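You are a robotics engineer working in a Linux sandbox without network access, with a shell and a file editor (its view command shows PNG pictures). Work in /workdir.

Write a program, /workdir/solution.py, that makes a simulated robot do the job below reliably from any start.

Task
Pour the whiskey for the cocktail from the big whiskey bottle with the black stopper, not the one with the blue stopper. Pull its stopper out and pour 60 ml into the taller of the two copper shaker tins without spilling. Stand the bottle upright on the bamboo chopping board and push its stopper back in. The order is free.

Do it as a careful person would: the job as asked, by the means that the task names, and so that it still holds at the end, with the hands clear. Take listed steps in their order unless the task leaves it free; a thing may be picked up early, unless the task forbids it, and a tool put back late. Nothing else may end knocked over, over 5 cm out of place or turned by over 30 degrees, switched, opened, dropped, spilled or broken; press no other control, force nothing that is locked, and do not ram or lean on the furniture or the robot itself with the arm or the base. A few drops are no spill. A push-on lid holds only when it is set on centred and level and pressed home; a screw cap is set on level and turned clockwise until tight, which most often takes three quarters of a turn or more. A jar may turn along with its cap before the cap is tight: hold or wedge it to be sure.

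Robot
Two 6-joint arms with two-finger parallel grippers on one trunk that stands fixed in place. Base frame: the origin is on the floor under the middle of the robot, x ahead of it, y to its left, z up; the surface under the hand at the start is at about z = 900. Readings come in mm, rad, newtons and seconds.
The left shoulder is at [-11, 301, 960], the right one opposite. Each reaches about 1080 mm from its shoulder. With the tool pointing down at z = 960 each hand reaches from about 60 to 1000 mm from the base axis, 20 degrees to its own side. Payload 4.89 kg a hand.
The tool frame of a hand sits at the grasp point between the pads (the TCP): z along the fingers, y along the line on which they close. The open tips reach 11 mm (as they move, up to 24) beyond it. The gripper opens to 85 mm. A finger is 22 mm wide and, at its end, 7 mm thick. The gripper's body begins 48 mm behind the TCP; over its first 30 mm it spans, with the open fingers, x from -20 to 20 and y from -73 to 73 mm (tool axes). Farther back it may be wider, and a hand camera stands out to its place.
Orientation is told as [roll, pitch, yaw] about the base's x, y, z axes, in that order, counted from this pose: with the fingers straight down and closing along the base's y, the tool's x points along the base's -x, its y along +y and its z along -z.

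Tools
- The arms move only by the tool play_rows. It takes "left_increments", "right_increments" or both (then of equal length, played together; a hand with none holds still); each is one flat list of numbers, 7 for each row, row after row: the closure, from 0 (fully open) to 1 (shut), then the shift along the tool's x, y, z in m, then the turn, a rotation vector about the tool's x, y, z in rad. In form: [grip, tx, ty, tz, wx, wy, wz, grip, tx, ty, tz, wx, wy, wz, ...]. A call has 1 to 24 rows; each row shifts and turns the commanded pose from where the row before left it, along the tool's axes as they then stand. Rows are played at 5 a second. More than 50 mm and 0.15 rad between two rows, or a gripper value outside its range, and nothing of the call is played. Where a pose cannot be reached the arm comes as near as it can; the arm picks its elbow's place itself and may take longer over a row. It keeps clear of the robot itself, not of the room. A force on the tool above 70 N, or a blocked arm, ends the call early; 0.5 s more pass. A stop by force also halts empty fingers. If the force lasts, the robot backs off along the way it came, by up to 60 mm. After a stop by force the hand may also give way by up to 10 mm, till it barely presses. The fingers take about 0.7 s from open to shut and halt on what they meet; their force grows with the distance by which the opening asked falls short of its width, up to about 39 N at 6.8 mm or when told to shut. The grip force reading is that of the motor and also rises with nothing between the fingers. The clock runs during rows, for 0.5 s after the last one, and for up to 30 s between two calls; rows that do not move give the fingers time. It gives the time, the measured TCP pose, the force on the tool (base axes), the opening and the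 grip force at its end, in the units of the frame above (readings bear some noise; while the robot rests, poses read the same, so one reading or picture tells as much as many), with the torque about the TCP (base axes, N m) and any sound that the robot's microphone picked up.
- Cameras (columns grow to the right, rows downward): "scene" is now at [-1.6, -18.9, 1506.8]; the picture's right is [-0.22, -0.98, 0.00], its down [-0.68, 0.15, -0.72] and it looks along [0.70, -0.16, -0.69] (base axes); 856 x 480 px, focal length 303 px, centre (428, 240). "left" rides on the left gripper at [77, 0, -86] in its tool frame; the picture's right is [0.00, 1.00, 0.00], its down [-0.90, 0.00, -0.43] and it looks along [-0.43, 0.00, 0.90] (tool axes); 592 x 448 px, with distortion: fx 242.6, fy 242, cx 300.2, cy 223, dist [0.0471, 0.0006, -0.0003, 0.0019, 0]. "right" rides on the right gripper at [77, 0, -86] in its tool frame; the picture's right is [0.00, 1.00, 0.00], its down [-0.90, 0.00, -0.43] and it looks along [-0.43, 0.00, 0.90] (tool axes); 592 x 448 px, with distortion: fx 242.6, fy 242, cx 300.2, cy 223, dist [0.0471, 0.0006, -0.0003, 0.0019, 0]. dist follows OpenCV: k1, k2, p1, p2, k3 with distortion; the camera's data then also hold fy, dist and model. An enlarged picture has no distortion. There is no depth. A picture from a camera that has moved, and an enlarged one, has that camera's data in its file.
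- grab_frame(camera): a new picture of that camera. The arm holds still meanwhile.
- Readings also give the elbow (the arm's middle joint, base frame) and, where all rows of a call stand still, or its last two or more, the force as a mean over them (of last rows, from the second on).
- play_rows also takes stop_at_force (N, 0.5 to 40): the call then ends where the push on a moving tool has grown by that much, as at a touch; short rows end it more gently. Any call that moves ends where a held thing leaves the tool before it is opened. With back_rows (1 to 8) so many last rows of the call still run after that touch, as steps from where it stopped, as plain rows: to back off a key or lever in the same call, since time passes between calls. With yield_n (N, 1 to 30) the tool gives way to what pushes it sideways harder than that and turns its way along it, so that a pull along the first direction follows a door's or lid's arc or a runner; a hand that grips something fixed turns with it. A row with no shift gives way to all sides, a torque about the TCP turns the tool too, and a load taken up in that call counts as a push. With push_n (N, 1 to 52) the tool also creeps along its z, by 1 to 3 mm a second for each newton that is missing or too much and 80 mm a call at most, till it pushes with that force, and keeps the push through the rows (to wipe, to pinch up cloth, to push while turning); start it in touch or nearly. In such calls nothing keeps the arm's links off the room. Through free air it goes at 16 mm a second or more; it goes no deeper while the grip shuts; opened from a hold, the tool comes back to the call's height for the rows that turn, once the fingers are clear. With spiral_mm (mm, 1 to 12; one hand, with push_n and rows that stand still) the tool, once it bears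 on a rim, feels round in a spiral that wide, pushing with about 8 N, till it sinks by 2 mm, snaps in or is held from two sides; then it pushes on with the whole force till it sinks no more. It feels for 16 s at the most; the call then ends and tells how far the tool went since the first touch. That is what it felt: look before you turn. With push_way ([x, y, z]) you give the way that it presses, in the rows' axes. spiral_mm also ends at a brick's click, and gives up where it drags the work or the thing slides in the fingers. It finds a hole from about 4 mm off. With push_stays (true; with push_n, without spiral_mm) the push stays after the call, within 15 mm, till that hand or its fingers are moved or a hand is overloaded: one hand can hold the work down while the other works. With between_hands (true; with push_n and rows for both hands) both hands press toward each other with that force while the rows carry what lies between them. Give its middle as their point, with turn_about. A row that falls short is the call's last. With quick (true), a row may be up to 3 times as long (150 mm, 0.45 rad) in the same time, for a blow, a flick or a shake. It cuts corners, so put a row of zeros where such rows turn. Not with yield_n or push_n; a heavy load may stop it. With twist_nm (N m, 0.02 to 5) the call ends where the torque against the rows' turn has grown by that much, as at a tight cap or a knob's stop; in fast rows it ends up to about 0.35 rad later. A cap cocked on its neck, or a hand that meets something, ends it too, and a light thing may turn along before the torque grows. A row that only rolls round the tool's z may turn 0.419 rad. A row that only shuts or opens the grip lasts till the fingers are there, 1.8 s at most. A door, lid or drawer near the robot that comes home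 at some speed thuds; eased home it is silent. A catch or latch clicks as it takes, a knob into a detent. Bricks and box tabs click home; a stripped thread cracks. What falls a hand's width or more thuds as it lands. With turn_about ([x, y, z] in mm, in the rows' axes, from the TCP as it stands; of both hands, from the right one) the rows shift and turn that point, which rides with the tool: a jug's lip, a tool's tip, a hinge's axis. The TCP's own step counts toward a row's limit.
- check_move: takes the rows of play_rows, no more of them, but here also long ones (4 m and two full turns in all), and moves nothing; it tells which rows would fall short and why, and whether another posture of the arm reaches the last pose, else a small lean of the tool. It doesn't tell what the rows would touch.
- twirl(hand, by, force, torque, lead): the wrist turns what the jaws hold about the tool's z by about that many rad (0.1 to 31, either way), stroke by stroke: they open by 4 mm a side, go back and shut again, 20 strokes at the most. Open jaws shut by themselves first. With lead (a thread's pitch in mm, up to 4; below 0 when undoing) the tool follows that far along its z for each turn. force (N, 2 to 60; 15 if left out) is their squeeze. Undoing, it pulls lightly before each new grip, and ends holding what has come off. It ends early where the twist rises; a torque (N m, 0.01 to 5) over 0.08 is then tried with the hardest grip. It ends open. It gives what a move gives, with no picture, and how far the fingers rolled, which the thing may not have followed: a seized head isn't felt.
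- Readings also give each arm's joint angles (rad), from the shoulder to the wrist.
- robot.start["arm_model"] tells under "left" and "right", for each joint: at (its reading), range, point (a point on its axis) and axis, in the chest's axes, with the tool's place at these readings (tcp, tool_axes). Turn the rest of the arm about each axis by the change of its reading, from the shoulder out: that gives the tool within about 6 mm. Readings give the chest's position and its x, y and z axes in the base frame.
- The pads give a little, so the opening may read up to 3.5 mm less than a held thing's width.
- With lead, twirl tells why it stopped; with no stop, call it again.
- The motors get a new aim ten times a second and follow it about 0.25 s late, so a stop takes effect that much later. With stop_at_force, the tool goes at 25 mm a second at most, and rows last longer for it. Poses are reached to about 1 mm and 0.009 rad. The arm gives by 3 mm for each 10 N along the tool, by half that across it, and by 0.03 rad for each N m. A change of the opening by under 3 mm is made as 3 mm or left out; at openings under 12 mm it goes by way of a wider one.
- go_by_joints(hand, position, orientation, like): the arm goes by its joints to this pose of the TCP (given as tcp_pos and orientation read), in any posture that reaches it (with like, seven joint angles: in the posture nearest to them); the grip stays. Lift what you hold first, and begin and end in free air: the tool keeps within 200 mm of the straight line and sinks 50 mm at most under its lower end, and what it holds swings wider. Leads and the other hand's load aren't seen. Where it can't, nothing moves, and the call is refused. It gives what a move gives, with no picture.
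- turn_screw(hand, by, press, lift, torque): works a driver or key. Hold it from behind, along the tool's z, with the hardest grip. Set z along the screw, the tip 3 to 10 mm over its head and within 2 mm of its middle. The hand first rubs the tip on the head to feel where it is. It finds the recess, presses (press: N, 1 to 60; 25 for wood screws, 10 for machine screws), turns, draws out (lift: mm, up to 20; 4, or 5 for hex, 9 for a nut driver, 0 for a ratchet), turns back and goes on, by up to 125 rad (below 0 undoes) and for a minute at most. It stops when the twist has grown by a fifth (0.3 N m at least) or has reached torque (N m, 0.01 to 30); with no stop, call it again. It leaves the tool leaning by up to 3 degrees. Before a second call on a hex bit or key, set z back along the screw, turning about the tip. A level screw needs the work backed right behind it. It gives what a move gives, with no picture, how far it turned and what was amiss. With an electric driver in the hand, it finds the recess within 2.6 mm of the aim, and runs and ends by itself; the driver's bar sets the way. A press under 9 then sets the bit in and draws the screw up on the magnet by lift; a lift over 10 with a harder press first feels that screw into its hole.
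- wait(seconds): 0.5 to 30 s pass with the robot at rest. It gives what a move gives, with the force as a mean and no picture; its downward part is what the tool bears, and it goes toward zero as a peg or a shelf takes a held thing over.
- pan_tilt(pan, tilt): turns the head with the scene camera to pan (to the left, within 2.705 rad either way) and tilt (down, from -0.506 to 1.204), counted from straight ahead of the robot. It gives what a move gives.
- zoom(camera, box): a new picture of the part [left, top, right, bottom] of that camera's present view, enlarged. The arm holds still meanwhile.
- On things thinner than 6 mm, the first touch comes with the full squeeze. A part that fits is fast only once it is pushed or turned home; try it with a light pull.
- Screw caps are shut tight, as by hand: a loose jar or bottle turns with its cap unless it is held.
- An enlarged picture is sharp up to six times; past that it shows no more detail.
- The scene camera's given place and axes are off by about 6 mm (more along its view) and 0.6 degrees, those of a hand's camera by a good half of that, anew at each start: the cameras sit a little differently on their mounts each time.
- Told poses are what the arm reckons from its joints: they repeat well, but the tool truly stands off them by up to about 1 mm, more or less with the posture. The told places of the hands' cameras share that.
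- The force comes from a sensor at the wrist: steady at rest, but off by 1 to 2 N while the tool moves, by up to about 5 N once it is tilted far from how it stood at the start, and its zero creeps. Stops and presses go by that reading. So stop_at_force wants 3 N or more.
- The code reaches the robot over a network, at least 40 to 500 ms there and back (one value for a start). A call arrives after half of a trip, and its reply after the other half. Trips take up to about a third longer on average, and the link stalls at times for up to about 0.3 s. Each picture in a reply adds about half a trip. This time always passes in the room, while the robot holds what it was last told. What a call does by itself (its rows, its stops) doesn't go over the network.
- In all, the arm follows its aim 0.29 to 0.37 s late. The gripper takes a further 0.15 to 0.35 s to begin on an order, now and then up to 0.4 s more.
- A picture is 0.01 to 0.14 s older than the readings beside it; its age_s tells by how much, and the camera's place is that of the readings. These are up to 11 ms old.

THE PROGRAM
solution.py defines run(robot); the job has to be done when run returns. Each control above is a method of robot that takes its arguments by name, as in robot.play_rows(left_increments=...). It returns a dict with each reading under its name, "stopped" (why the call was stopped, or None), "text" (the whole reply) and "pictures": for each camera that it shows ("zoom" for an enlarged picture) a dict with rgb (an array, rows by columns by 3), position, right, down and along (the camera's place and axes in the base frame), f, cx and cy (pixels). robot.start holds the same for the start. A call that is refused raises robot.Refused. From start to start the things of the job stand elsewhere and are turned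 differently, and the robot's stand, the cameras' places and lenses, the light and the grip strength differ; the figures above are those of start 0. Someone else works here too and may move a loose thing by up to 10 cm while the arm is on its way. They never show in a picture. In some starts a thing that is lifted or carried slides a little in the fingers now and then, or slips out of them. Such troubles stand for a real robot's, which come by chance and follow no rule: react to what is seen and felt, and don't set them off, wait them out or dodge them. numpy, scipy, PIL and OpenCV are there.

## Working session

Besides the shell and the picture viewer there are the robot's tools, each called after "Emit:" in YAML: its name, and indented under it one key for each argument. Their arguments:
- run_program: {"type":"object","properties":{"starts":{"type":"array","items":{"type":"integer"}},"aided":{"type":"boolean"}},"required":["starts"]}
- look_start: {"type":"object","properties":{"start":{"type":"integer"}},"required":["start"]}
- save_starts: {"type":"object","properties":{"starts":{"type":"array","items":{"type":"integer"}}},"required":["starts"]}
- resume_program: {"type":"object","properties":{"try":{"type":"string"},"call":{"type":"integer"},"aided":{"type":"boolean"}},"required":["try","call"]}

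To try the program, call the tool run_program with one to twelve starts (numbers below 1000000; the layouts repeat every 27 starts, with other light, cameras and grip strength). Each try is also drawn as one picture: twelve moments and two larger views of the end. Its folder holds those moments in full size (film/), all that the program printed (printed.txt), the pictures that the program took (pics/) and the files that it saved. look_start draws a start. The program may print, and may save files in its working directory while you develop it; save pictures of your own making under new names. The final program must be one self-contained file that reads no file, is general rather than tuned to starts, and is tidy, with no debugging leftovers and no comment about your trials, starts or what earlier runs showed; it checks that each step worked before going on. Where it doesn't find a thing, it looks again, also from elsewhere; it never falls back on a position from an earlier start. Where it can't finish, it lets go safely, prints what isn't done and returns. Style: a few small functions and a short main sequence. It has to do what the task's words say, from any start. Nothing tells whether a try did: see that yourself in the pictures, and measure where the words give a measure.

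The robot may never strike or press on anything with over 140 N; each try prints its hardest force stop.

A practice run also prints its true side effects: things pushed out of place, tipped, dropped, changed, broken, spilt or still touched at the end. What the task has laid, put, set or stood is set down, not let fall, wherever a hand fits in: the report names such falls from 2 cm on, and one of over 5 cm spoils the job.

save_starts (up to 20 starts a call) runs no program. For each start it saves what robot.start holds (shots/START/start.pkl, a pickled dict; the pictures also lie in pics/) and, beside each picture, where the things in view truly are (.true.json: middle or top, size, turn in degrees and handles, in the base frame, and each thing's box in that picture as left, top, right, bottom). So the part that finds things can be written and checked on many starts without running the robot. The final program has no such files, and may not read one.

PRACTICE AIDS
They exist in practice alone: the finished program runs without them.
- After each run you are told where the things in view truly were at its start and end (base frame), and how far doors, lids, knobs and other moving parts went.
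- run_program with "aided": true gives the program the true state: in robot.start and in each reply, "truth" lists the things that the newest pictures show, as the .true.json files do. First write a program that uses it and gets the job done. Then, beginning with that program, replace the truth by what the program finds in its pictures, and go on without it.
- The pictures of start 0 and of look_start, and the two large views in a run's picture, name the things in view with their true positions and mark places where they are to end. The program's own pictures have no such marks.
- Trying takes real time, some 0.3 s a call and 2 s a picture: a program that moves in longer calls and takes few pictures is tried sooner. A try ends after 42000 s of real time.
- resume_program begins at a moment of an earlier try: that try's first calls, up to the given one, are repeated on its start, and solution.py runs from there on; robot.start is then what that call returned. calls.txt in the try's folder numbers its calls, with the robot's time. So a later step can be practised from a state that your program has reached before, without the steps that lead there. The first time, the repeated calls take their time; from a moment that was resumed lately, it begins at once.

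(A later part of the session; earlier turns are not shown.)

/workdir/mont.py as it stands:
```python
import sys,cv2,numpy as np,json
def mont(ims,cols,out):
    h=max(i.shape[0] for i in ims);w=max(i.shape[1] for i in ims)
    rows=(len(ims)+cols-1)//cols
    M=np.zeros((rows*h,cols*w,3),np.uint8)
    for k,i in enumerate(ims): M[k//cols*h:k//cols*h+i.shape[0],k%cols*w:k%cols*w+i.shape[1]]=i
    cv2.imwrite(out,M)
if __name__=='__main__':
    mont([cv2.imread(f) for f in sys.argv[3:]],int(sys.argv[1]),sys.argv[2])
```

View /workdir/tmp/m1.png

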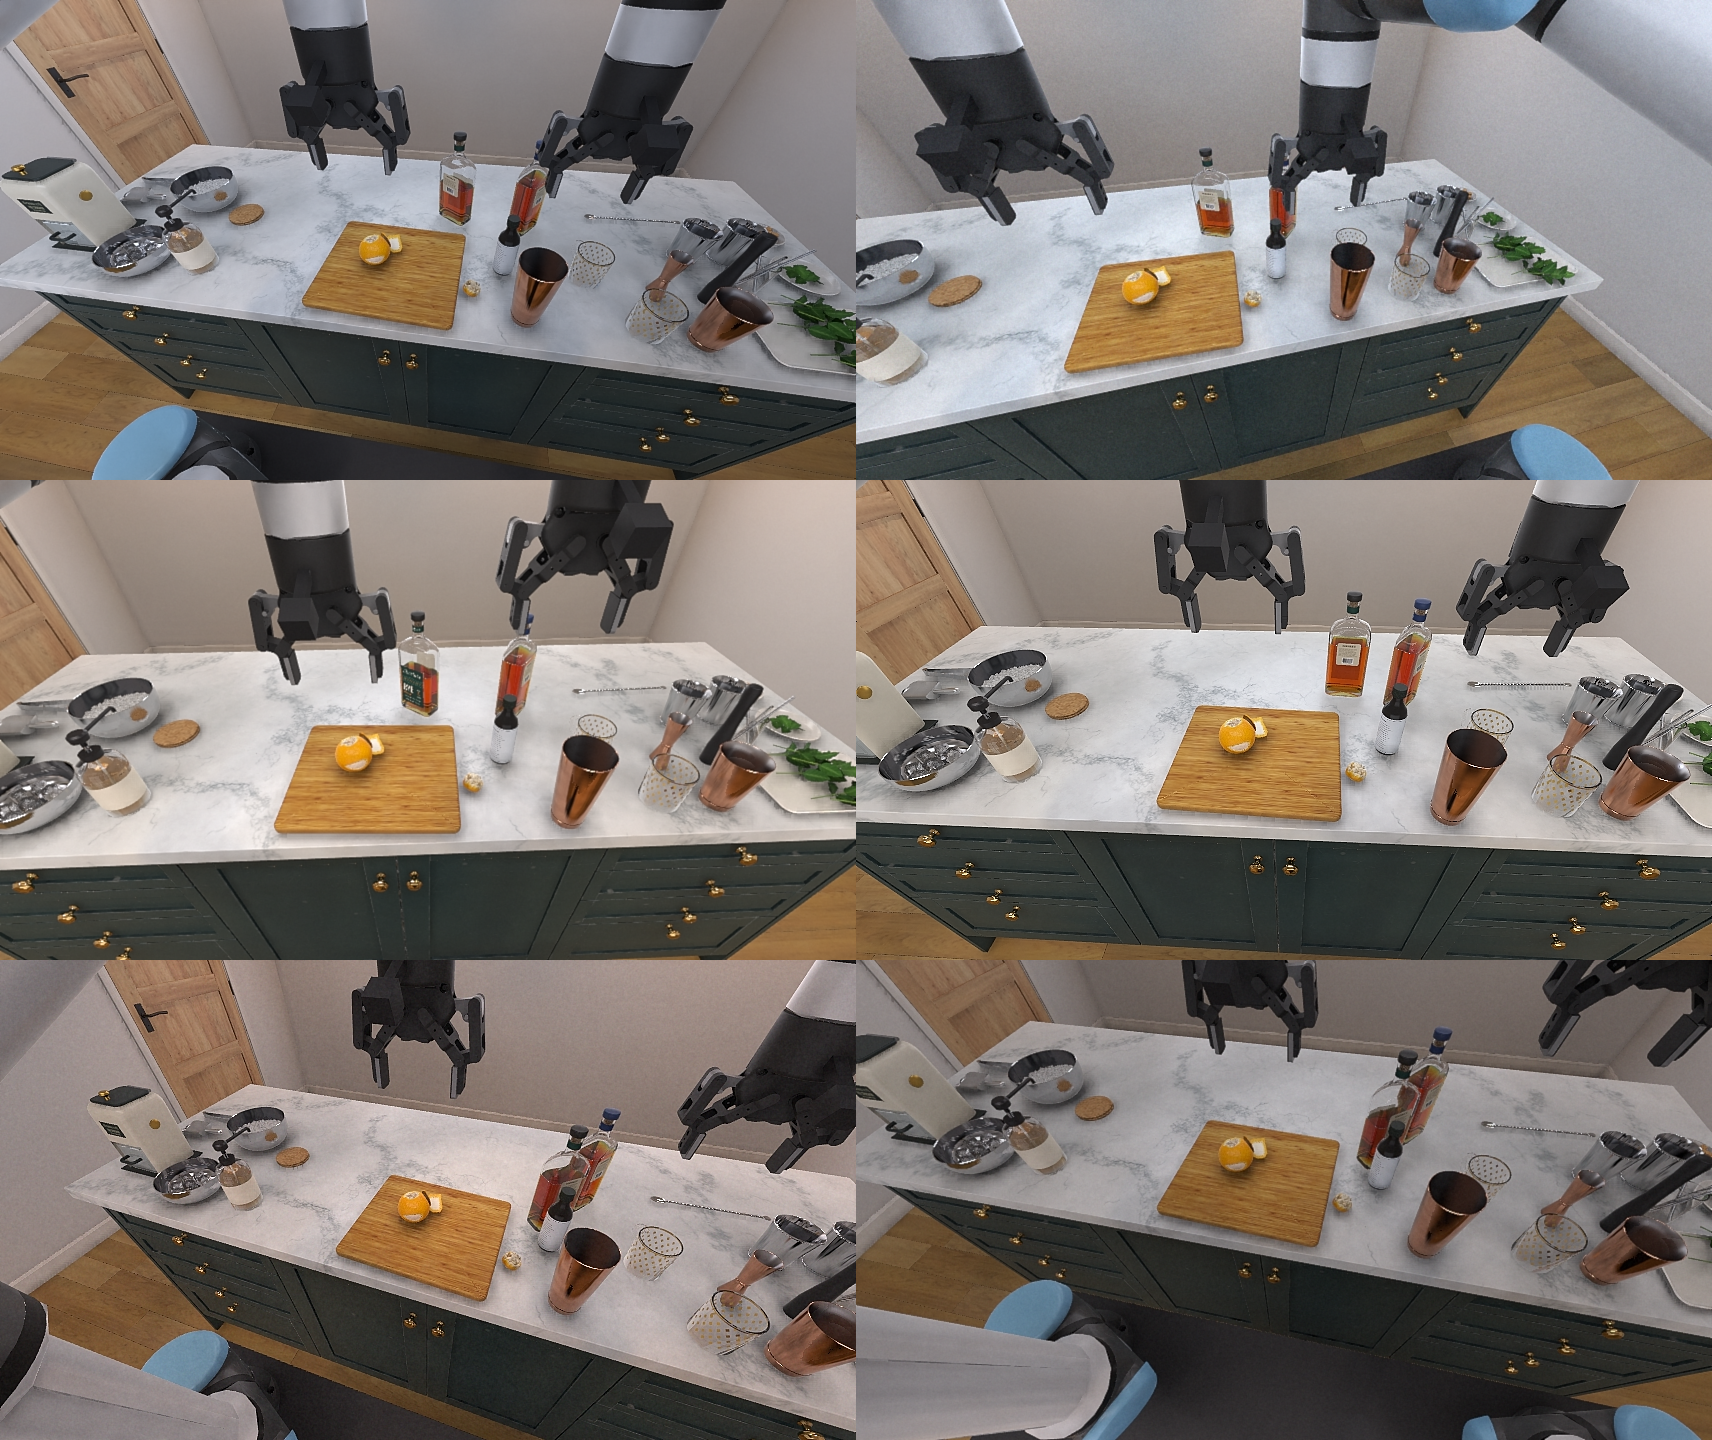

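```bash
cd /workdir; cat > lib0.py <<'E'
import numpy as np, cv2
from scipy.spatial.transform import Rotation as Rot
R0=np.diag([-1.,1,-1])
def pose(r,h): return np.array(r[h+'_tcp_pos'],float), Rot.from_euler('xyz',r[h+'_orientation']).as_matrix()@R0
def proj(pic,P):
    d=np.asarray(P,float)-pic['position']
    x,y=d@pic['right']/(d@pic['along']),d@pic['down']/(d@pic['along'])
    return np.stack([pic['cx']+pic['f']*x,pic['cy']+pic.get('fy',pic['f'])*y],-1)
def thing(r,name):
    return [t for t in r['truth'] if t['name']==name][0]
def show(r):
    print({k:v for k,v in r.items() if k not in('pictures','text','truth','arm_model')}, {k:{a:(b.shape if a=='rgb' else b) for a,b in v.items()} for k,v in r.get('pictures',{}).items()})
E
cat > e1.py <<'E'
def run(robot):
    s=robot.start
    print(type(s['truth']), str(s['truth'])[:1500])
    b=thing(s,'rye whiskey bottle'); t=thing(s,'large copper shaker tin')
    pic=s['pictures']['scene']
    for c,hw in ((np.add(b['centre'],[0,0,10]),62),(np.add(b['centre'],[0,0,110]),25),(t['centre'],70)):
        u,v=proj(pic,c)
        r=robot.zoom(camera='scene',box=[int(u-hw),int(v-hw),int(u+hw),int(v+hw)])
        show(r); print(r['text'])
    r=robot.wait(seconds=1); show(r); print(r['text'])
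    r=robot.play_rows(left_increments=[0,0,0,-0.02,0,0,0]*3); show(r); print(r['text'])
    r=robot.play_rows(left_increments=[0,0,0,0,0,0,0]*3); show(r); print(r['text'])
    r=robot.check_move(left_increments=[0,-0.9,0,0,0,0,0]); show(r); print(r['text'])
    r=robot.check_move(left_increments=[0,-0.1,0,0,0,0,0]); show(r); print(r['text'])
    r=robot.pan_tilt(pan=-0.2,tilt=0.6); show(r); print(r['text'])
    r=robot.grab_frame(camera='left'); show(r); print(r['text'])
    r=robot.zoom(camera='left',box=[200,150,300,250]); show(r); print(r['text'])
E
cat lib0.py e1.py > solution.py
```

```text
(no output)
```

Emit:
run_program:
  starts: [13]
  aided: true

```text
start 13: the program ran to its end; ended at 6 s after 11 calls; force stops 0; side effects: none; picture: runs/003_start13/film.png
truly, at the start (base frame, mm): rye whiskey bottle middle [840.0, -114.0, 1029.0], turned 85.0 degrees; large copper shaker tin middle [450.0, -285.0, 988.0], turned -125.0 degrees; chopping board top [578.0, 93.0, 918.0], turned 88.0 degrees; bitters cap middle [620.0, -195.0, 1062.0], turned 112.0 degrees; bitters bottle middle [620.0, -195.0, 984.0], turned 112.0 degrees; torn orange end middle [532.0, -117.0, 917.0], turned 90.0 degrees; cork stopper middle [804.0, -258.0, 1158.0], turned 142.0 degrees; part-peeled orange middle [591.0, 138.0, 955.0], turned 90.0 degrees; half-lifted orange peel middle [618.0, 113.0, 968.0], turned 90.0 degrees; gilt glass mug middle [637.0, -394.0, 946.0], turned 18.0 degrees; gilt rocks glass middle [485.0, -500.0, 946.0], turned 110.0 degrees
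truly, at the end (base frame, mm): rye whiskey bottle middle [840.0, -114.0, 1029.0], turned 85.0 degrees; large copper shaker tin middle [450.0, -285.0, 988.0], turned -125.0 degrees; chopping board top [578.0, 93.0, 918.0], turned 88.0 degrees; bitters cap middle [620.0, -195.0, 1062.0], turned 112.0 degrees; bitters bottle middle [620.0, -195.0, 984.0], turned 112.0 degrees; torn orange end middle [532.0, -117.0, 917.0], turned 90.0 degrees; cork stopper middle [804.0, -258.0, 1158.0], turned 142.0 degrees; gilt glass mug middle [637.0, -394.0, 946.0], turned 18.0 degrees; gilt rocks glass middle [485.0, -500.0, 946.0], turned 110.0 degrees
joint 3 at its end (1 is at the shoulder); short by 739.0 mm and 0.0 rad; no clear posture reaches the last pose from here)
{'stopped': None, 'every row is in reach': ''} {}
every row is in reach
{'stopped': None, 'time': 5.7, 'left_tcp_pos': [380.6, 75.5, 1382.3], 'left_orientation': [0.0, 0.0, 0.001], 'left_force': [0.2, 0.2, -1.0], 'left_moment': [-0.01, 0.03, -0.01], 'left_finger_gap': 85.1, 'left_grip_force': 0.1, 'left_joint angles': [0.532, 0.099, 0.0, 0.806, 0.908, 1.571, 0.536], 'left_elbow': [93.0, 392.1, 1382.9], 'right_tcp_pos': [405.6, -245.1, 1287.8], 'right_orientation': [0.0, -0.002, 0.002], 'right_force': [0.2, 0.2, 0.0], 'right_moment': [-0.03, 0.03, 0.0], 'right_finger_gap': 85.1, 'right_grip_force': 0.2, 'right_joint angles': [0.115, -0.229, 0.0, 1.391, 1.162, 1.571, 0.113], 'right_elbow': [-37.0, -423.9, 1374.0], 'chest position': [0.0, -0.1, 960.2], 'chest axes': [[1.0, 0.0, 0.0], [0.0, 1.0, 0.0], [0.0, 0.0, 1.0]], 'head pan, tilt': [-0.201, 0.602]} {}
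time: 5.7
left_tcp_pos: [380.6, 75.5, 1382.3]
left_orientation: [0.0, 0.0, 0.001]
left_force: [0.2, 0.2, -1.0]
left_moment: [-0.01, 0.03, -0.01]
left_finger_gap: 85.1
left_grip_force: 0.1
left_joint angles: [0.532, 0.099, 0.0, 0.806, 0.908, 1.571, 0.536]
left_elbow: [93.0, 392.1, 1382.9]
right_tcp_pos: [405.6, -245.1, 1287.8]
right_orientation: [0.0, -0.002, 0.002]
right_force: [0.2, 0.2, 0.0]
right_moment: [-0.03, 0.03, 0.0]
right_finger_gap: 85.1
right_grip_force: 0.2
right_joint angles: [0.115, -0.229, 0.0, 1.391, 1.162, 1.571, 0.113]
right_elbow: [-37.0, -423.9, 1374.0]
chest position: [0.0, -0.1, 960.2]
chest axes: [[1.0, 0.0, 0.0], [0.0, 1.0, 0.0], [0.0, 0.0, 1.0]]
head pan, tilt: [-0.201, 0.602]
{'stopped': None, 'taken': ''} {'left': {'position': array([ 304.7,   74.8, 1469.2]), 'right': array([-1.8e-03,  1.0e+00, -3.0e-04]), 'down': array([0.9025, 0.0018, 0.4307]), 'along': array([ 4.307e-01,  6.000e-04, -9.025e-01]), 'f': 242.6, 'cx': 300.2, 'cy': 223.0, 'fy': 242.0, 'dist': array([ 0.0471,  0.0006, -0.0003,  0.0019,  0.    ]), 'model': 'radial', 'age_s': 0.021, 'rgb': (448, 592, 3)}}
taken
{'stopped': None, '4.51 times; it has an f, cx and cy of its own': ''} {'zoom': {'position': array([ 304.7,   74.8, 1469.2]), 'right': array([-1.8e-03,  1.0e+00, -3.0e-04]), 'down': array([0.9025, 0.0018, 0.4307]), 'along': array([ 4.307e-01,  6.000e-04, -9.025e-01]), 'f': 1093.5, 'cx': 521.0, 'cy': 328.4, 'age_s': 0.044, 'rgb': (450, 592, 3)}}
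4.51 times; it has an f, cx and cy of its own
```

```bash
cd /workdir; ls -R runs/003_start13 | head -50; head -c 9000 runs/003_start13/printed.txt | grep -v "^right_\|^left_\|^chest\|^head"; cat runs/003_start13/calls.txt
```

```text
runs/003_start13:
calls.txt
film
film.png
pics
printed.txt
solution.py

runs/003_start13/film:
00_0s.png
01_0s.png
02_0s.png
03_6s.png
04_6s.png
05_6s.png
06_6s.png
07_6s.png
08_6s.png
09_6s.png
10_6s.png
11_6s.png

runs/003_start13/pics:
000_left.json
000_left.png
000_right.json
000_right.png
000_scene.json
000_scene.png
001_zoom.json
001_zoom.png
002_zoom.json
002_zoom.png
003_zoom.json
003_zoom.png
011_left.json
011_left.png
012_zoom.json
012_zoom.png
<class 'list'> [{'name': 'rye whiskey bottle', 'centre': [840.0, -114.0, 1029.0], 'size': [101.0, 58.0, 258.0], 'yaw': 85.0, 'tilt': 0, 'foot_top_z': [900.0, 1158.0]}, {'name': 'large copper shaker tin', 'centre': [450.0, -285.0, 988.0], 'size': [92.0, 90.0, 176.0], 'yaw': -125.0, 'tilt': 0, 'foot_top_z': [900.0, 1076.0]}, {'name': 'chopping board', 'top': [578.0, 93.0, 918.0], 'size': [330.0, 280.0], 'yaw': 88.0}, {'name': 'bitters cap', 'centre': [620.0, -195.0, 1062.0], 'size': [28.0, 28.0, 20.0], 'yaw': 112.0, 'tilt': 0, 'foot_top_z': [1052.0, 1072.0]}, {'name': 'bitters bottle', 'centre': [620.0, -195.0, 984.0], 'size': [52.0, 52.0, 169.0], 'yaw': 112.0, 'tilt': 0, 'foot_top_z': [900.0, 1069.0]}, {'name': 'torn orange end', 'centre': [532.0, -117.0, 917.0], 'size': [43.0, 42.0, 34.0], 'yaw': 90.0, 'tilt': 0, 'foot_top_z': [900.0, 934.0]}, {'name': 'cork stopper', 'centre': [804.0, -258.0, 1158.0], 'size': [35.0, 35.0, 32.0], 'yaw': 142.0, 'tilt': 0, 'foot_top_z': [1141.0, 1174.0]}, {'name': 'part-peeled orange', 'centre': [591.0, 138.0, 955.0], 'size': [79.0, 78.0, 74.0], 'yaw': 90.0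, 'tilt': 0, 'foot_top_z': [919.0, 992.0]}, {'name': 'half-lifted orange peel', 'centre': [618.0, 113.0, 968.0], 'size': [32.0, 28.0, 46.0], 'yaw': 90.0, 'tilt': 0, 'foot_top_z': [945.0, 991.0]}, {'name': 'gilt glass mug', 'centre': [637.0, -394.0, 946.0], 'size': [120.0, 80.0, 92.0], 'yaw': 18.0, 'tilt': 0, 'foot_top_z': [900.0, 992.0]}, {'name': 'gilt rocks glass', 'centre': [485.0, -500.0, 946.0], 'size'
{'stopped': None, '3.87 times; it has an f, cx and cy of its own': ''} {'zoom': {'position': array([   3.1,    3.5, 1512. ]), 'right': array([ 0.0385, -0.9993,  0.    ]), 'down': array([-0.6474, -0.0249, -0.7618]), 'along': array([ 0.7612,  0.0293, -0.6478]), 'f': 1453.8, 'cx': 199.6, 'cy': 518.7, 'age_s': 0.05, 'rgb': (480, 856, 3)}}
3.87 times; it has an f, cx and cy of its own
{'stopped': None, '9.60 times; it has an f, cx and cy of its own': ''} {'zoom': {'position': array([   3.1,    3.4, 1512. ]), 'right': array([ 0.0384, -0.9993,  0.    ]), 'down': array([-0.6474, -0.0249, -0.7618]), 'along': array([ 0.7612,  0.0293, -0.6478]), 'f': 3605.5, 'cx': -186.4, 'cy': 1296.0, 'age_s': 0.04, 'rgb': (480, 856, 3)}}
9.60 times; it has an f, cx and cy of its own
{'stopped': None, '3.43 times; it has an f, cx and cy of its own': ''} {'zoom': {'position': array([   3.1,    3.5, 1512. ]), 'right': array([ 0.0385, -0.9993,  0.    ]), 'down': array([-0.6474, -0.0249, -0.7618]), 'along': array([ 0.7612,  0.0293, -0.6478]), 'f': 1287.7, 'cx': -158.3, 'cy': 17.1, 'age_s': 0.03, 'rgb': (480, 856, 3)}}
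3.43 times; it has an f, cx and cy of its own
{'stopped': None, 'time': 1.9, 'left_tcp_pos': [381.2, 75.1, 1323.0], 'left_orientation': [0.0, 0.0, 0.001], 'left_force': [-0.1, -0.3, -0.2], 'left_mean force': [-0.2, -0.11, 0.07], 'left_moment': [0.04, -0.02, 0.0], 'left_finger_gap': 85.1, 'left_grip_force': 0.0, 'left_joint angles': [0.532, 0.009, 0.0, 1.086, 1.094, 1.571, 0.534], 'left_elbow': [59.3, 412.0, 1385.0], 'right_tcp_pos': [405.5, -245.2, 1287.8], 'right_orientation': [0.0, -0.002, 0.002], 'right_force': [0.1, 0.0, 0.0], 'right_mean force': [0.09, -0.02, -0.02], 'right_moment': [0.0, 0.0, 0.01], 'right_finger_gap': 85.1, 'right_grip_force': 0.0, 'right_joint angles': [0.115, -0.229, 0.0, 1.391, 1.162, 1.571, 0.113], 'right_elbow': [-37.0, -423.9, 1374.0], 'chest position': [0.0, -0.1, 960.2], 'chest axes': [[1.0, 0.0, 0.0], [0.0, 1.0, 0.0], [0.0, 0.0, 1.0]], 'head pan, tilt': [0.038, 0.705]} {}
time: 1.9
{'stopped': None, 'time': 3.1, 'left_tcp_pos': [380.6, 75.5, 1382.3], 'left_orientation': [0.0, -0.002, 0.001], 'left_force': [0.4, -0.1, -1.1], 'left_moment': [0.02, 0.07, -0.02], 'left_finger_gap': 85.1, 'left_grip_force': 0.0, 'left_joint angles': [0.532, 0.099, 0.0, 0.808, 0.909, 1.571, 0.536], 'left_elbow': [93.0, 392.1, 1382.9], 'right_tcp_pos': [405.6, -245.1, 1287.8], 'right_orientation': [0.0, -0.002, 0.002], 'right_force': [0.1, 0.1, 0.1], 'right_moment': [0.0, 0.01, 0.0], 'right_finger_gap': 85.1, 'right_grip_force': 0.1, 'right_joint angles': [0.115, -0.229, 0.0, 1.391, 1.164, 1.571, 0.113], 'right_elbow': [-37.0, -423.9, 1374.0], "left joints allow a turn about the tool's z of": [3.491, -2.443], 'chest position': [0.0, -0.1, 960.2], 'chest axes': [[1.0, 0.0, 0.0], [0.0, 1.0, 0.0], [0.0, 0.0, 1.0]], 'head pan, tilt': [0.038, 0.705]} {}
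time: 3.1
left joints allow a turn about the tool's z of: [3.491, -2.443]
{'stopped': None, 'time': 4.4, 'left_tcp_pos': [380.6, 75.4, 1382.2], 'left_orientation': [0.0, 0.0, 0.001], 'left_force': [0.3, 0.1, -0.9], 'left_mean force': [0.28, 0.07, -0.89], 'left_moment': [0.0, 0.05, -0.01], 'left_finger_gap': 85.1, 'left_grip_force': 0.0, 'left_joint angles': [0.532, 0.099, 0.0, 0.806, 0.908, 1.571, 0.536], 'left_elbow': [93.0, 392.1, 1382.9], 'right_tcp_pos': [405.6, -245.1, 1287.8], 'right_orientation': [0.0, -0.002, 0.002], 'right_force': [0.0, 0.1, -0.1], 'right_mean force': [0.06, 0.01, 0.02], 'right_moment': [-0.02, 0.01, 0.01], 'right_finger_gap': 85.1, 'right_grip_force': 0.0, 'right_joint angles': [0.115, -0.229, 0.0, 1.391, 1.162, 1.571, 0.113], 'right_elbow': [-37.0, -423.9, 1374.0], "left joints allow a turn about the tool's z of": [3.491, -2.443], 'chest position': [0.0, -0.1, 960.2], 'chest axes': [[1.0, 0.0, 0.0], [0.0, 1.0, 0.0], [0.0, 0.0, 1.0]], 'head pan, tilt': [0.038, 0.705]} {}
time: 4.4
left joints allow a turn about the tool's z of: [3.491, -2.443]
{'stopped': None, 'left hand would fall short': 'row 1 (row 1: joint 3 at its end (1 is at the shoulder); short by 739.0 mm and 0.0 rad; no clear posture reaches the last pose from here)'} {}
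left hand would fall short: row 1 (row 1: joint 3 at its end (1 is at the shoulder); short by 739.0 mm and 0.0 rad; no clear posture reaches the last pose from here)
{'stopped': None, 'every row is in reach': ''} {}
every row is in reach
{'stopped': None, 'time': 5.7, 'left_tcp_pos': [380.6, 75.5, 1382.3], 'left_orientation': [0.0, 0.0, 0.001], 'left_force': [0.2, 0.2, -1.0], 'left_moment': [-0.01, 0.03, -0.01], 'left_finger_gap': 85.1, 'left_grip_force': 0.1, 'left_joint angles': [0.532, 0.099, 0.0, 0.806, 0.908, 1.571, 0.536], 'left_elbow': [93.0, 392.1, 1382.9], 'right_tcp_pos': [405.6, -245.1, 1287.8], 'right_orientation': [0.0, -0.002, 0.002], 'right_force': [0.2, 0.2, 0.0], 'right_moment': [-0.03, 0.03, 0.0], 'right_finger_gap': 85.1, 'right_grip_force': 0.2, 'right_joint angles': [0.115, -0.229, 0.0, 1.391, 1.162, 1.571, 0.113], 'right_elbow': [-37.0, -423.9, 1374.0], 'chest position': [0.0, -0.1, 960.2], 'chest axes': [[1.0, 0.0, 0.0], [0.0, 1.0, 0.0], [0.0, 0.0, 1.0]], 'head pan, tilt': [-0.201, 0.602]} {}
time: 5.7
1 0.1 s zoom
2 0.2 s zoom
3 0.3 s zoom
4 1.9 s wait
5 3.1 s play_rows
6 4.4 s play_rows
7 4.4 s check_move
8 4.5 s check_move
9 5.7 s pan_tilt
10 5.7 s grab_frame
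11 5.8 s zoom
```

```bash
cd /workdir; python3 mont.py 2 tmp/m1.png runs/003_start13/pics/00{1,2,3}_zoom.png runs/003_start13/film/11_6s.png
```

```text
(no output)
```

View /workdir/tmp/m1.png

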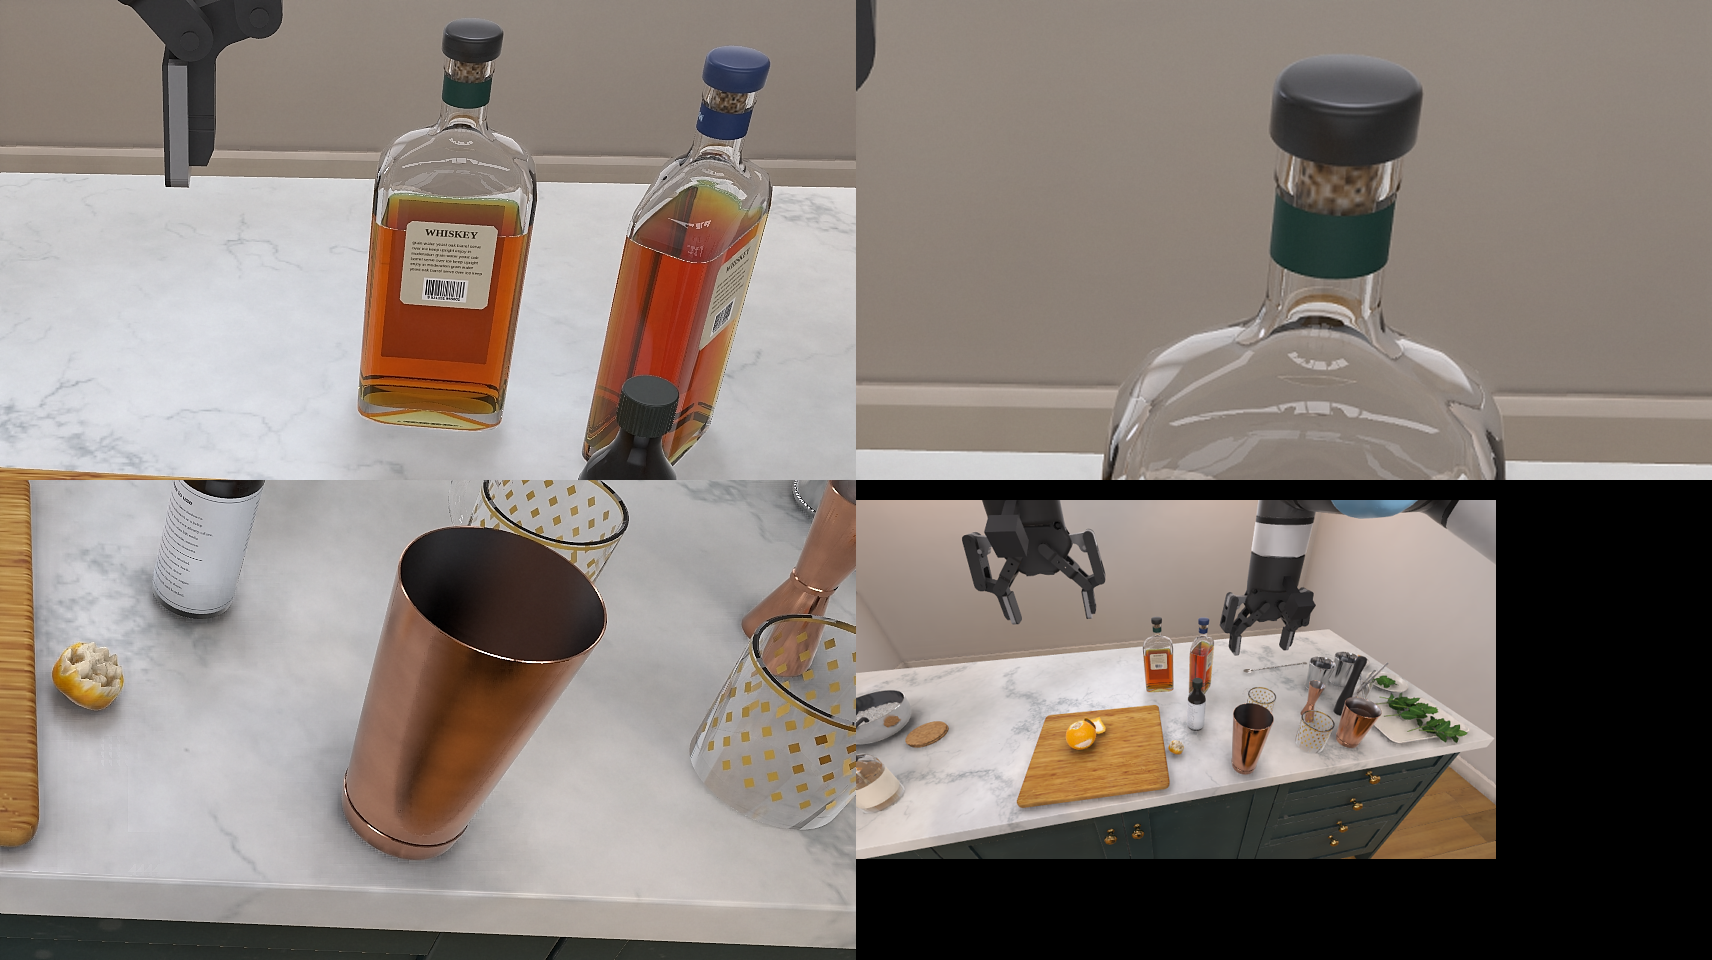

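```bash
cd /workdir; cat > kin.py <<'E'
import numpy as np, pickle, json
from scipy.spatial.transform import Rotation as Rot
from scipy.optimize import least_squares
def load(s): return pickle.load(open(f'/workdir/shots/{s}/start.pkl','rb'))
IDX=[0,1,3,4,5,6]
class Arm:
    def __init__(s,st,h):
        m=st['arm_model'][h]; s.at=np.array(m['at'])[IDX]; s.rng=np.array(m['range'])[IDX]
        s.pt=np.array(m['point'])[IDX]+st['chest position']; s.ax=np.array(m['axis'])[IDX]
        s.tcp=np.array(m['tcp'])+st['chest position']; s.R=np.array(m['tool_axes']).T
    def fk(s,q):
        R=np.eye(3);t=np.zeros(3);P=[];A=[]
        for p,a,d in zip(s.pt,s.ax,q-s.at):
            P.append(R@p+t);A.append(R@a)
            r=Rot.from_rotvec(a*d).as_matrix()
            t=t+R@(p-r@p);R=R@r
        return R@s.tcp+t,R@s.R,np.array(P),np.array(A)
    def ik(s,p,R,q=None):
        q=s.at.copy() if q is None else q.copy()
        for i in range(100):
            pp,RR,P,A=s.fk(q)
            e=np.r_[(p-pp)/300,Rot.from_matrix(R@RR.T).as_rotvec()]
            if np.abs(e).max()<1e-4: return q
            J=np.r_[np.cross(A,pp-P).T/300,A.T]
            dq=np.linalg.solve(J.T@J+1e-4*np.eye(6),J.T@e)
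            q=np.clip(q+dq*min(1,0.3/np.abs(dq).max()),s.rng[:,0],s.rng[:,1])
        return None
def aim(az,pitch,roll=0):
    return Rot.from_euler('ZYZ',[az,pitch-90,0],degrees=True).as_matrix()@np.diag([-1.,1,-1])@Rot.from_euler('z',roll,degrees=True).as_matrix()
if __name__=='__main__':
    np.set_printoptions(precision=2,suppress=True,linewidth=200)
    st=load(0); L=Arm(st,'left'); Rr=Arm(st,'right')
    print(aim(0,0))
    for nm,p,az,pi in [('side',(460,20,1020),-45,20),('side',(460,20,1020),-45,25),('side',(460,20,1020),-20,25),('side',(460,20,1020),-70,25),('side',(600,20,1020),-45,25),('pour',(380,-165,1100),-60,110),('pour',(380,-165,1100),-60,120),('pour',(450,-145,1100),-90,110),('neck17',(939,-155,1133),-35,15),('neck17',(939,-155,1133),-45,15),('neck17',(939,-155,1133),-55,10),('neck',(650,-189,1133),-50,30),('neck',(863,-157,1133),-40,30)]:
        q=L.ik(np.array(p,float),aim(az,pi))
        print(nm,p,az,pi,q)
        if q is not None: print('    ',L.fk(q)[2][2:].round(0).tolist())
E
python3 kin.py
```

```text
[[-0.  0.  1.]
 [ 0.  1.  0.]
 [-1.  0. -0.]]
side (460, 20, 1020) -45 20 [ 0.38  0.28  2.45  3.92  1.19 -0.15]
     [[165.0, 371.0, 1369.0], [312.0, 312.0, 1010.0], [265.0, 194.0, 1010.0], [366.0, 114.0, 1069.0]]
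side (460, 20, 1020) -45 25 [ 0.39  0.2   2.44  3.74  1.21 -0.18]
     [[136.0, 381.0, 1376.0], [311.0, 310.0, 1033.0], [263.0, 192.0, 1033.0], [369.0, 111.0, 1080.0]]
side (460, 20, 1020) -20 25 [0.67 0.26 2.34 3.72 1.86 0.14]
     [[142.0, 346.0, 1370.0], [298.0, 222.0, 1033.0], [219.0, 122.0, 1033.0], [339.0, 64.0, 1080.0]]
side (460, 20, 1020) -70 25 [ 0.18  0.17  2.39  3.39  0.67 -0.63]
     [[131.0, 400.0, 1379.0], [340.0, 363.0, 1049.0], [318.0, 238.0, 1049.0], [416.0, 141.0, 1080.0]]
side (600, 20, 1020) -45 25 [ 0.27  0.39  2.13  3.6   1.11 -0.24]
     [[213.0, 371.0, 1353.0], [433.0, 310.0, 1034.0], [399.0, 188.0, 1034.0], [509.0, 111.0, 1080.0]]
pour (380, -165, 1100) -60 110 [ 0.89  0.65  0.76  1.07  1.63 -0.15]
     [[216.0, 217.0, 1299.0], [461.0, -84.0, 1361.0], [362.0, -164.0, 1361.0], [404.0, -207.0, 1233.0]]
pour (380, -165, 1100) -60 120 [ 0.9   0.83  0.45  0.76  1.65 -0.13]
     [[251.0, 170.0, 1246.0], [485.0, -123.0, 1359.0], [386.0, -202.0, 1359.0], [416.0, -226.0, 1223.0]]
pour (450, -145, 1100) -90 110 [ 0.85  0.66  0.76  1.16  1.8  -0.69]
     [[226.0, 220.0, 1296.0], [482.0, -72.0, 1354.0], [386.0, -155.0, 1354.0], [450.0, -194.0, 1233.0]]
neck17 (939, -155, 1133) -35 15 [ 0.41  1.16  0.5   2.96  1.37 -0.05]
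     [[414.0, 260.0, 1132.0], [773.0, 106.0, 1099.0], [723.0, -11.0, 1099.0], [827.0, -76.0, 1170.0]]
neck17 (939, -155, 1133) -45 15 [ 0.36  1.18  0.45  2.91  1.16 -0.12]
     [[425.0, 276.0, 1123.0], [792.0, 139.0, 1100.0], [747.0, 20.0, 1100.0], [842.0, -58.0, 1170.0]]
neck17 (939, -155, 1133) -55 10 [ 0.31  1.3   0.26  2.91  0.93 -0.13]
     [[448.0, 288.0, 1073.0], [821.0, 168.0, 1077.0], [782.0, 47.0, 1077.0], [859.0, -40.0, 1158.0]]
neck (650, -189, 1133) -50 30 [ 0.57  0.53  1.46  3.01  1.31 -0.16]
     [[237.0, 299.0, 1327.0], [540.0, 106.0, 1168.0], [472.0, -1.0, 1168.0], [571.0, -95.0, 1204.0]]
neck (863, -157, 1133) -40 30 [ 0.43  0.89  0.84  2.76  1.34 -0.14]
     [[357.0, 276.0, 1228.0], [709.0, 115.0, 1168.0], [656.0, -1.0, 1168.0], [769.0, -78.0, 1204.0]]
```

```bash
cd /workdir; cat > lib1.py <<'E'
import numpy as np, cv2, pickle
from scipy.spatial.transform import Rotation as Rot
np.set_printoptions(precision=2,suppress=True,linewidth=200)
R0=np.diag([-1.,1,-1]); UP=np.array([0,0,1.])
def unit(az): return np.array([np.cos(np.radians(az)),np.sin(np.radians(az)),0])
def aim(az,pitch,roll=0):
    return Rot.from_euler('ZY',[az,pitch-90],degrees=True).as_matrix()@R0@Rot.from_euler('z',roll,degrees=True).as_matrix()
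def proj(pic,P):
    d=np.asarray(P,float)-pic['position']
    x,y=d@pic['right']/(d@pic['along']),d@pic['down']/(d@pic['along'])
    return np.stack([pic['cx']+pic['f']*x,pic['cy']+pic.get('fy',pic['f'])*y],-1)
class Rig:
    def __init__(s,robot):
        s.robot=robot; s.r=dict(robot.start); s.grip={h:(0. if s.r[h+'_finger_gap']>80 else 1.) for h in('left','right')}; s.truth={}; s.note(robot.start)
    def note(s,r):
        if 'time' in r: s.r=r
        for t in r.get('truth',[]): s.truth[t['name']]=t
        return r
    def pose(s,h): return np.array(s.r[h+'_tcp_pos'],float), Rot.from_euler('xyz',s.r[h+'_orientation']).as_matrix()@R0
    def follow(s,h,poses,grip=None,**kw):
        if grip is not None: s.grip[h]=grip
        p,R=s.pose(h); rows=[]
        for q,S in poses:
            rows.append([s.grip[h],*(R.T@(q-p)/1000),*Rot.from_matrix(R.T@S).as_rotvec()]); p,R=q,S
        for i in range(0,len(rows),24):
            r=s.note(s.robot.play_rows(**{h+'_increments':[float(v) for row in rows[i:i+24] for v in row]},**kw))
            if r['stopped']: print('STOPPED',r['stopped']); break
        return r
    def go(s,h,q,S=None,step=35,turn=0.11,**kw):
        p,R=s.pose(h); S=R if S is None else S; q=np.asarray(q,float)
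        w=Rot.from_matrix(S@R.T).as_rotvec()
        n=int(np.ceil(max(np.linalg.norm(q-p)/step,np.linalg.norm(w)/turn,0.01)))+2
        v=np.minimum(np.minimum(np.arange(1,n+1),np.arange(n,0,-1)),3.); t=np.cumsum(v)/v.sum()
        return s.follow(h,[(p+(q-p)*u,Rot.from_rotvec(w*u).as_matrix()@R) for u in t],**kw)
    def jaws(s,h,grip,n=2): return s.follow(h,[s.pose(h)]*n,grip=grip)
    def wait(s,t=1.): return s.note(s.robot.wait(seconds=t))
    def look(s,cam): return s.note(s.robot.grab_frame(camera=cam))['pictures'][cam]
    def zoom(s,cam,pic,P,k):
        h,w=pic['rgb'].shape[:2]; u,v=proj(pic,P); a,b=w/2/k,h/2/k
        u=np.clip(u,a,w-a); v=np.clip(v,b,h-b)
        return s.note(s.robot.zoom(camera=cam,box=[int(u-a),int(v-b),int(u+a),int(v+b)]))['pictures']['zoom']
    def head(s,P):
        d=np.asarray(P)-[0,0,1507]
        return s.note(s.robot.pan_tilt(pan=float(np.arctan2(d[1],d[0])),tilt=float(np.arctan2(-d[2],np.hypot(d[0],d[1])))))
    def say(s,tag,h):
        r=s.r; print(tag,'t',r['time'],h,r[h+'_tcp_pos'],r[h+'_orientation'],'F',r.get(h+'_mean force',r[h+'_force']),'M',r[h+'_moment'],'gap',r[h+'_finger_gap'],r[h+'_grip_force'],{k:v for k,v in r.items() if not k.startswith(('left','right','chest','head','time','text','pictures','truth')) and v is not None})
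E
cat > e2.py <<'E'
def run(robot):
    g=Rig(robot); T=g.truth
    g.go('right',[380,-480,1330]); g.head([600,-50,950]); g.look('scene')
    b=T['rye whiskey bottle']; bd=T['chopping board']
    neck=np.array([*b['centre'][:2],1133.]); az=-45; p=20
    R=aim(az,p)
    g.go('left',neck-R[:,2]*150+UP*60,R); pic=g.look('left')
    g.go('left',neck-R[:,2]*100,R); pic=g.look('left'); g.wait(); g.say('pre','left')
    g.go('left',neck-R[:,2]*6,R,step=20); g.wait(); g.say('at','left'); g.look('left')
    g.jaws('left',1); g.wait(); g.say('shut','left'); g.look('left'); sc=g.look('scene'); g.zoom('scene',sc,neck,5)
    q,_=g.pose('left')
    g.go('left',q+UP*20,step=10); g.wait(); g.say('lift','left')
    g.go('left',q+UP*190,step=25); g.wait(); g.say('lift','left'); g.look('scene'); print(T['rye whiskey bottle'])
    spot=np.array([bd['top'][0]-65,bd['top'][1]-85,1133+18.])
    turn=(-45-b['yaw']+90)%180-90; beta=float(np.clip(az+turn,-90,25)); yaw=-45-(az+turn-beta); print('beta',beta,'yaw',yaw)
    R=aim(beta,p); q=spot-R[:,2]*6
    g.go('left',q+UP*170,R,step=25); g.go('left',q+UP*10,R,step=25); g.wait(); g.say('above','left')
    g.go('left',q-UP*8,R,step=2,stop_at_force=6); g.wait(); g.say('down','left')
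    g.jaws('left',0); g.say('open','left'); g.go('left',q-R[:,2]*120,R); g.look('left'); g.look('scene'); print(T['rye whiskey bottle'])
    b=T['rye whiskey bottle']; c=np.array([*b['centre'][:2],918+105.]); yaw=(b['yaw']+45+90)%180-90-45
    R=aim(yaw,22); q=c-unit(yaw)*17
    g.go('left',q-unit(yaw)*110+UP*100,R); g.look('left')
    g.go('left',q-unit(yaw)*90+UP*10,R); g.look('left'); g.wait(); g.say('pre','left')
    g.go('left',q,R,step=10,stop_at_force=4); g.wait(); g.say('at','left'); g.look('left')
    g.jaws('left',1); g.wait(); g.say('shut','left'); g.look('left'); sc=g.look('scene'); g.zoom('scene',sc,c+UP*30,2.5); print(T['rye whiskey bottle'])
    top=np.array([*T['rye whiskey bottle']['centre'][:2],1174+18.])
    R=aim(45,90)
    g.go('right',top+UP*110,R); pic=g.look('right'); g.zoom('right',pic,top,3)
    g.go('right',top+UP*8,R,step=15); g.wait(); g.say('at','right'); g.look('right')
    g.jaws('right',1); g.wait(); g.say('shut','right'); g.say('','left'); g.look('right'); sc=g.look('scene'); g.zoom('scene',sc,top,5)
    q,_=g.pose('right')
    for k in range(10):
        g.go('right',g.pose('right')[0]+UP*4); g.say('pull','right'); g.say('    ','left')
    g.look('right'); g.zoom('scene',sc,top,5); print(T['rye whiskey bottle'],T.get('cork stopper'))
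    g.go('right',q+UP*100); pic=g.look('right'); g.zoom('right',pic,top,3)
    print(g.r['text'])
E
cat lib1.py e2.py > solution.py
```

```text
(no output)
```

Emit:
run_program:
  starts: [13]
  aided: true

```text
start 13: the program ran to its end; ended at 86 s after 69 calls; force stops 0; side effects: whiskey rye is still touched; whiskey rye/cap is still touched; picture: runs/004_start13/film.png
truly, at the start (base frame, mm): rye whiskey bottle middle [840.0, -114.0, 1029.0], turned 85.0 degrees; large copper shaker tin middle [450.0, -285.0, 988.0], turned -125.0 degrees; chopping board top [578.0, 93.0, 918.0], turned 88.0 degrees; bitters cap middle [620.0, -195.0, 1062.0], turned 112.0 degrees; bitters bottle middle [620.0, -195.0, 984.0], turned 112.0 degrees; torn orange end middle [532.0, -117.0, 917.0], turned 90.0 degrees; cork stopper middle [804.0, -258.0, 1158.0], turned 142.0 degrees; part-peeled orange middle [591.0, 138.0, 955.0], turned 90.0 degrees; half-lifted orange peel middle [618.0, 113.0, 968.0], turned 90.0 degrees; gilt glass mug middle [637.0, -394.0, 946.0], turned 18.0 degrees; gilt rocks glass middle [485.0, -500.0, 946.0], turned 110.0 degrees
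truly, at the end (base frame, mm): rye whiskey bottle middle [513.0, 8.0, 1048.0], turned 134.0 degrees; large copper shaker tin middle [450.0, -285.0, 988.0], turned -125.0 degrees; chopping board top [578.0, 93.0, 918.0], turned 88.0 degrees; cork stopper middle [514.0, 7.0, 1275.0], turned 134.0 degrees; bamboo chopping board middle [578.0, 93.0, 909.0], turned 88.0 degrees; half-lifted orange peel middle [618.0, 113.0, 968.0], turned 90.0 degrees; part-peeled orange middle [591.0, 138.0, 955.0], turned 90.0 degrees; torn orange end middle [532.0, -117.0, 917.0], turned 90.0 degrees; orange peel middle [651.0, 102.0, 923.0]; bitters cap middle [620.0, -195.0, 1062.0], turned 112.0 degrees; bitters bottle middle [620.0, -195.0, 984.0], turned 112.0 degrees; wheat whiskey bottle middle [804.0, -258.0, 1029.0], turned 142.0 degrees; cork stopper middle [804.0, -258.0, 1158.0], turned 142.0 degrees; gilt glass mug middle [637.0, -394.0, 946.0], turned 18.0 degrees
, 0.003, 0.784] F [0.6, 0.0, -0.1] M [-0.01, 0.1, 0.01] gap 34.9 41.4 {}
     t 78.0 left [501.5, 20.5, 1023.0] [0.002, -1.188, -0.806] F [1.7, -3.6, -0.7] M [0.31, 0.34, -0.14] gap 57.0 41.3 {}
pull t 79.2 right [513.4, 7.6, 1223.8] [-0.002, 0.003, 0.784] F [0.6, -0.5, -0.4] M [0.07, 0.1, 0.03] gap 34.9 41.6 {}
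     t 79.2 left [501.3, 20.6, 1023.0] [0.002, -1.188, -0.806] F [-1.4, -2.6, 2.1] M [-0.14, 0.03, -0.37] gap 57.0 41.6 {}
pull t 80.5 right [513.3, 7.3, 1228.2] [-0.002, 0.003, 0.784] F [0.4, 0.2, 0.0] M [-0.03, 0.07, 0.01] gap 34.9 41.6 {}
     t 80.5 left [501.2, 20.7, 1023.0] [0.0, -1.188, -0.806] F [1.7, -2.8, -0.2] M [-0.09, -0.01, -0.35] gap 57.0 41.1 {}
pull t 81.7 right [514.1, 7.0, 1232.1] [-0.002, 0.003, 0.784] F [0.4, 0.0, -0.3] M [-0.01, 0.09, 0.0] gap 34.9 41.5 {}
     t 81.7 left [501.2, 20.7, 1023.0] [0.0, -1.19, -0.806] F [-0.1, -2.9, -0.2] M [-0.2, -0.04, -0.38] gap 57.0 42.0 {}
pull t 83.0 right [513.9, 8.0, 1236.8] [-0.002, 0.003, 0.784] F [0.4, 0.1, -0.4] M [-0.01, 0.07, 0.02] gap 34.9 41.6 {}
     t 83.0 left [501.1, 20.9, 1023.1] [-0.002, -1.188, -0.805] F [2.9, -4.5, 0.0] M [0.01, 0.11, -0.34] gap 57.0 41.1 {}
pull t 84.3 right [513.5, 7.7, 1240.8] [-0.002, 0.003, 0.784] F [0.8, 0.1, -0.3] M [-0.01, 0.12, 0.01] gap 34.9 41.7 {}
     t 84.3 left [501.1, 20.9, 1023.1] [-0.002, -1.19, -0.805] F [1.8, -3.3, -0.1] M [-0.09, 0.01, -0.34] gap 57.0 42.1 {}
{'name': 'rye whiskey bottle', 'centre': [513.0, 8.0, 1048.0], 'size': [101.0, 58.0, 258.0], 'yaw': 134.0, 'tilt': 0, 'foot_top_z': [918.0, 1177.0]} {'name': 'cork stopper', 'centre': [804.0, -258.0, 1158.0], 'size': [35.0, 35.0, 32.0], 'yaw': 142.0, 'tilt': 0, 'foot_top_z': [1141.0, 1174.0]}
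time: 85.9
left_tcp_pos: [501.1, 20.9, 1023.1]
left_orientation: [-0.002, -1.19, -0.805]
left_force: [1.8, -3.8, -0.5]
left_moment: [-0.08, 0.03, -0.3]
left_finger_gap: 57.0
left_grip_force: 41.4
left_joint angles: [0.323, 0.286, 0.0, 2.365, 3.796, 1.124, -0.192]
left_elbow: [172.1, 374.9, 1367.9]
right_tcp_pos: [513.7, 7.7, 1299.5]
right_orientation: [-0.002, 0.003, 0.784]
right_force: [0.7, -0.3, -0.5]
right_moment: [0.04, 0.1, 0.02]
right_finger_gap: 34.9
right_grip_force: 41.9
right_joint angles: [0.541, 0.407, 0.0, 0.654, 1.058, 1.574, -0.243]
right_elbow: [199.9, -328.0, 1350.1]
right joints allow a turn about the tool's z of: [3.316, -2.793]
chest position: [-0.1, -0.2, 960.2]
chest axes: [[1.0, 0.0, 0.0001], [0.0, 1.0, 0.0001], [-0.0001, -0.0001, 1.0]]
head pan, tilt: [-0.086, 0.747]
```

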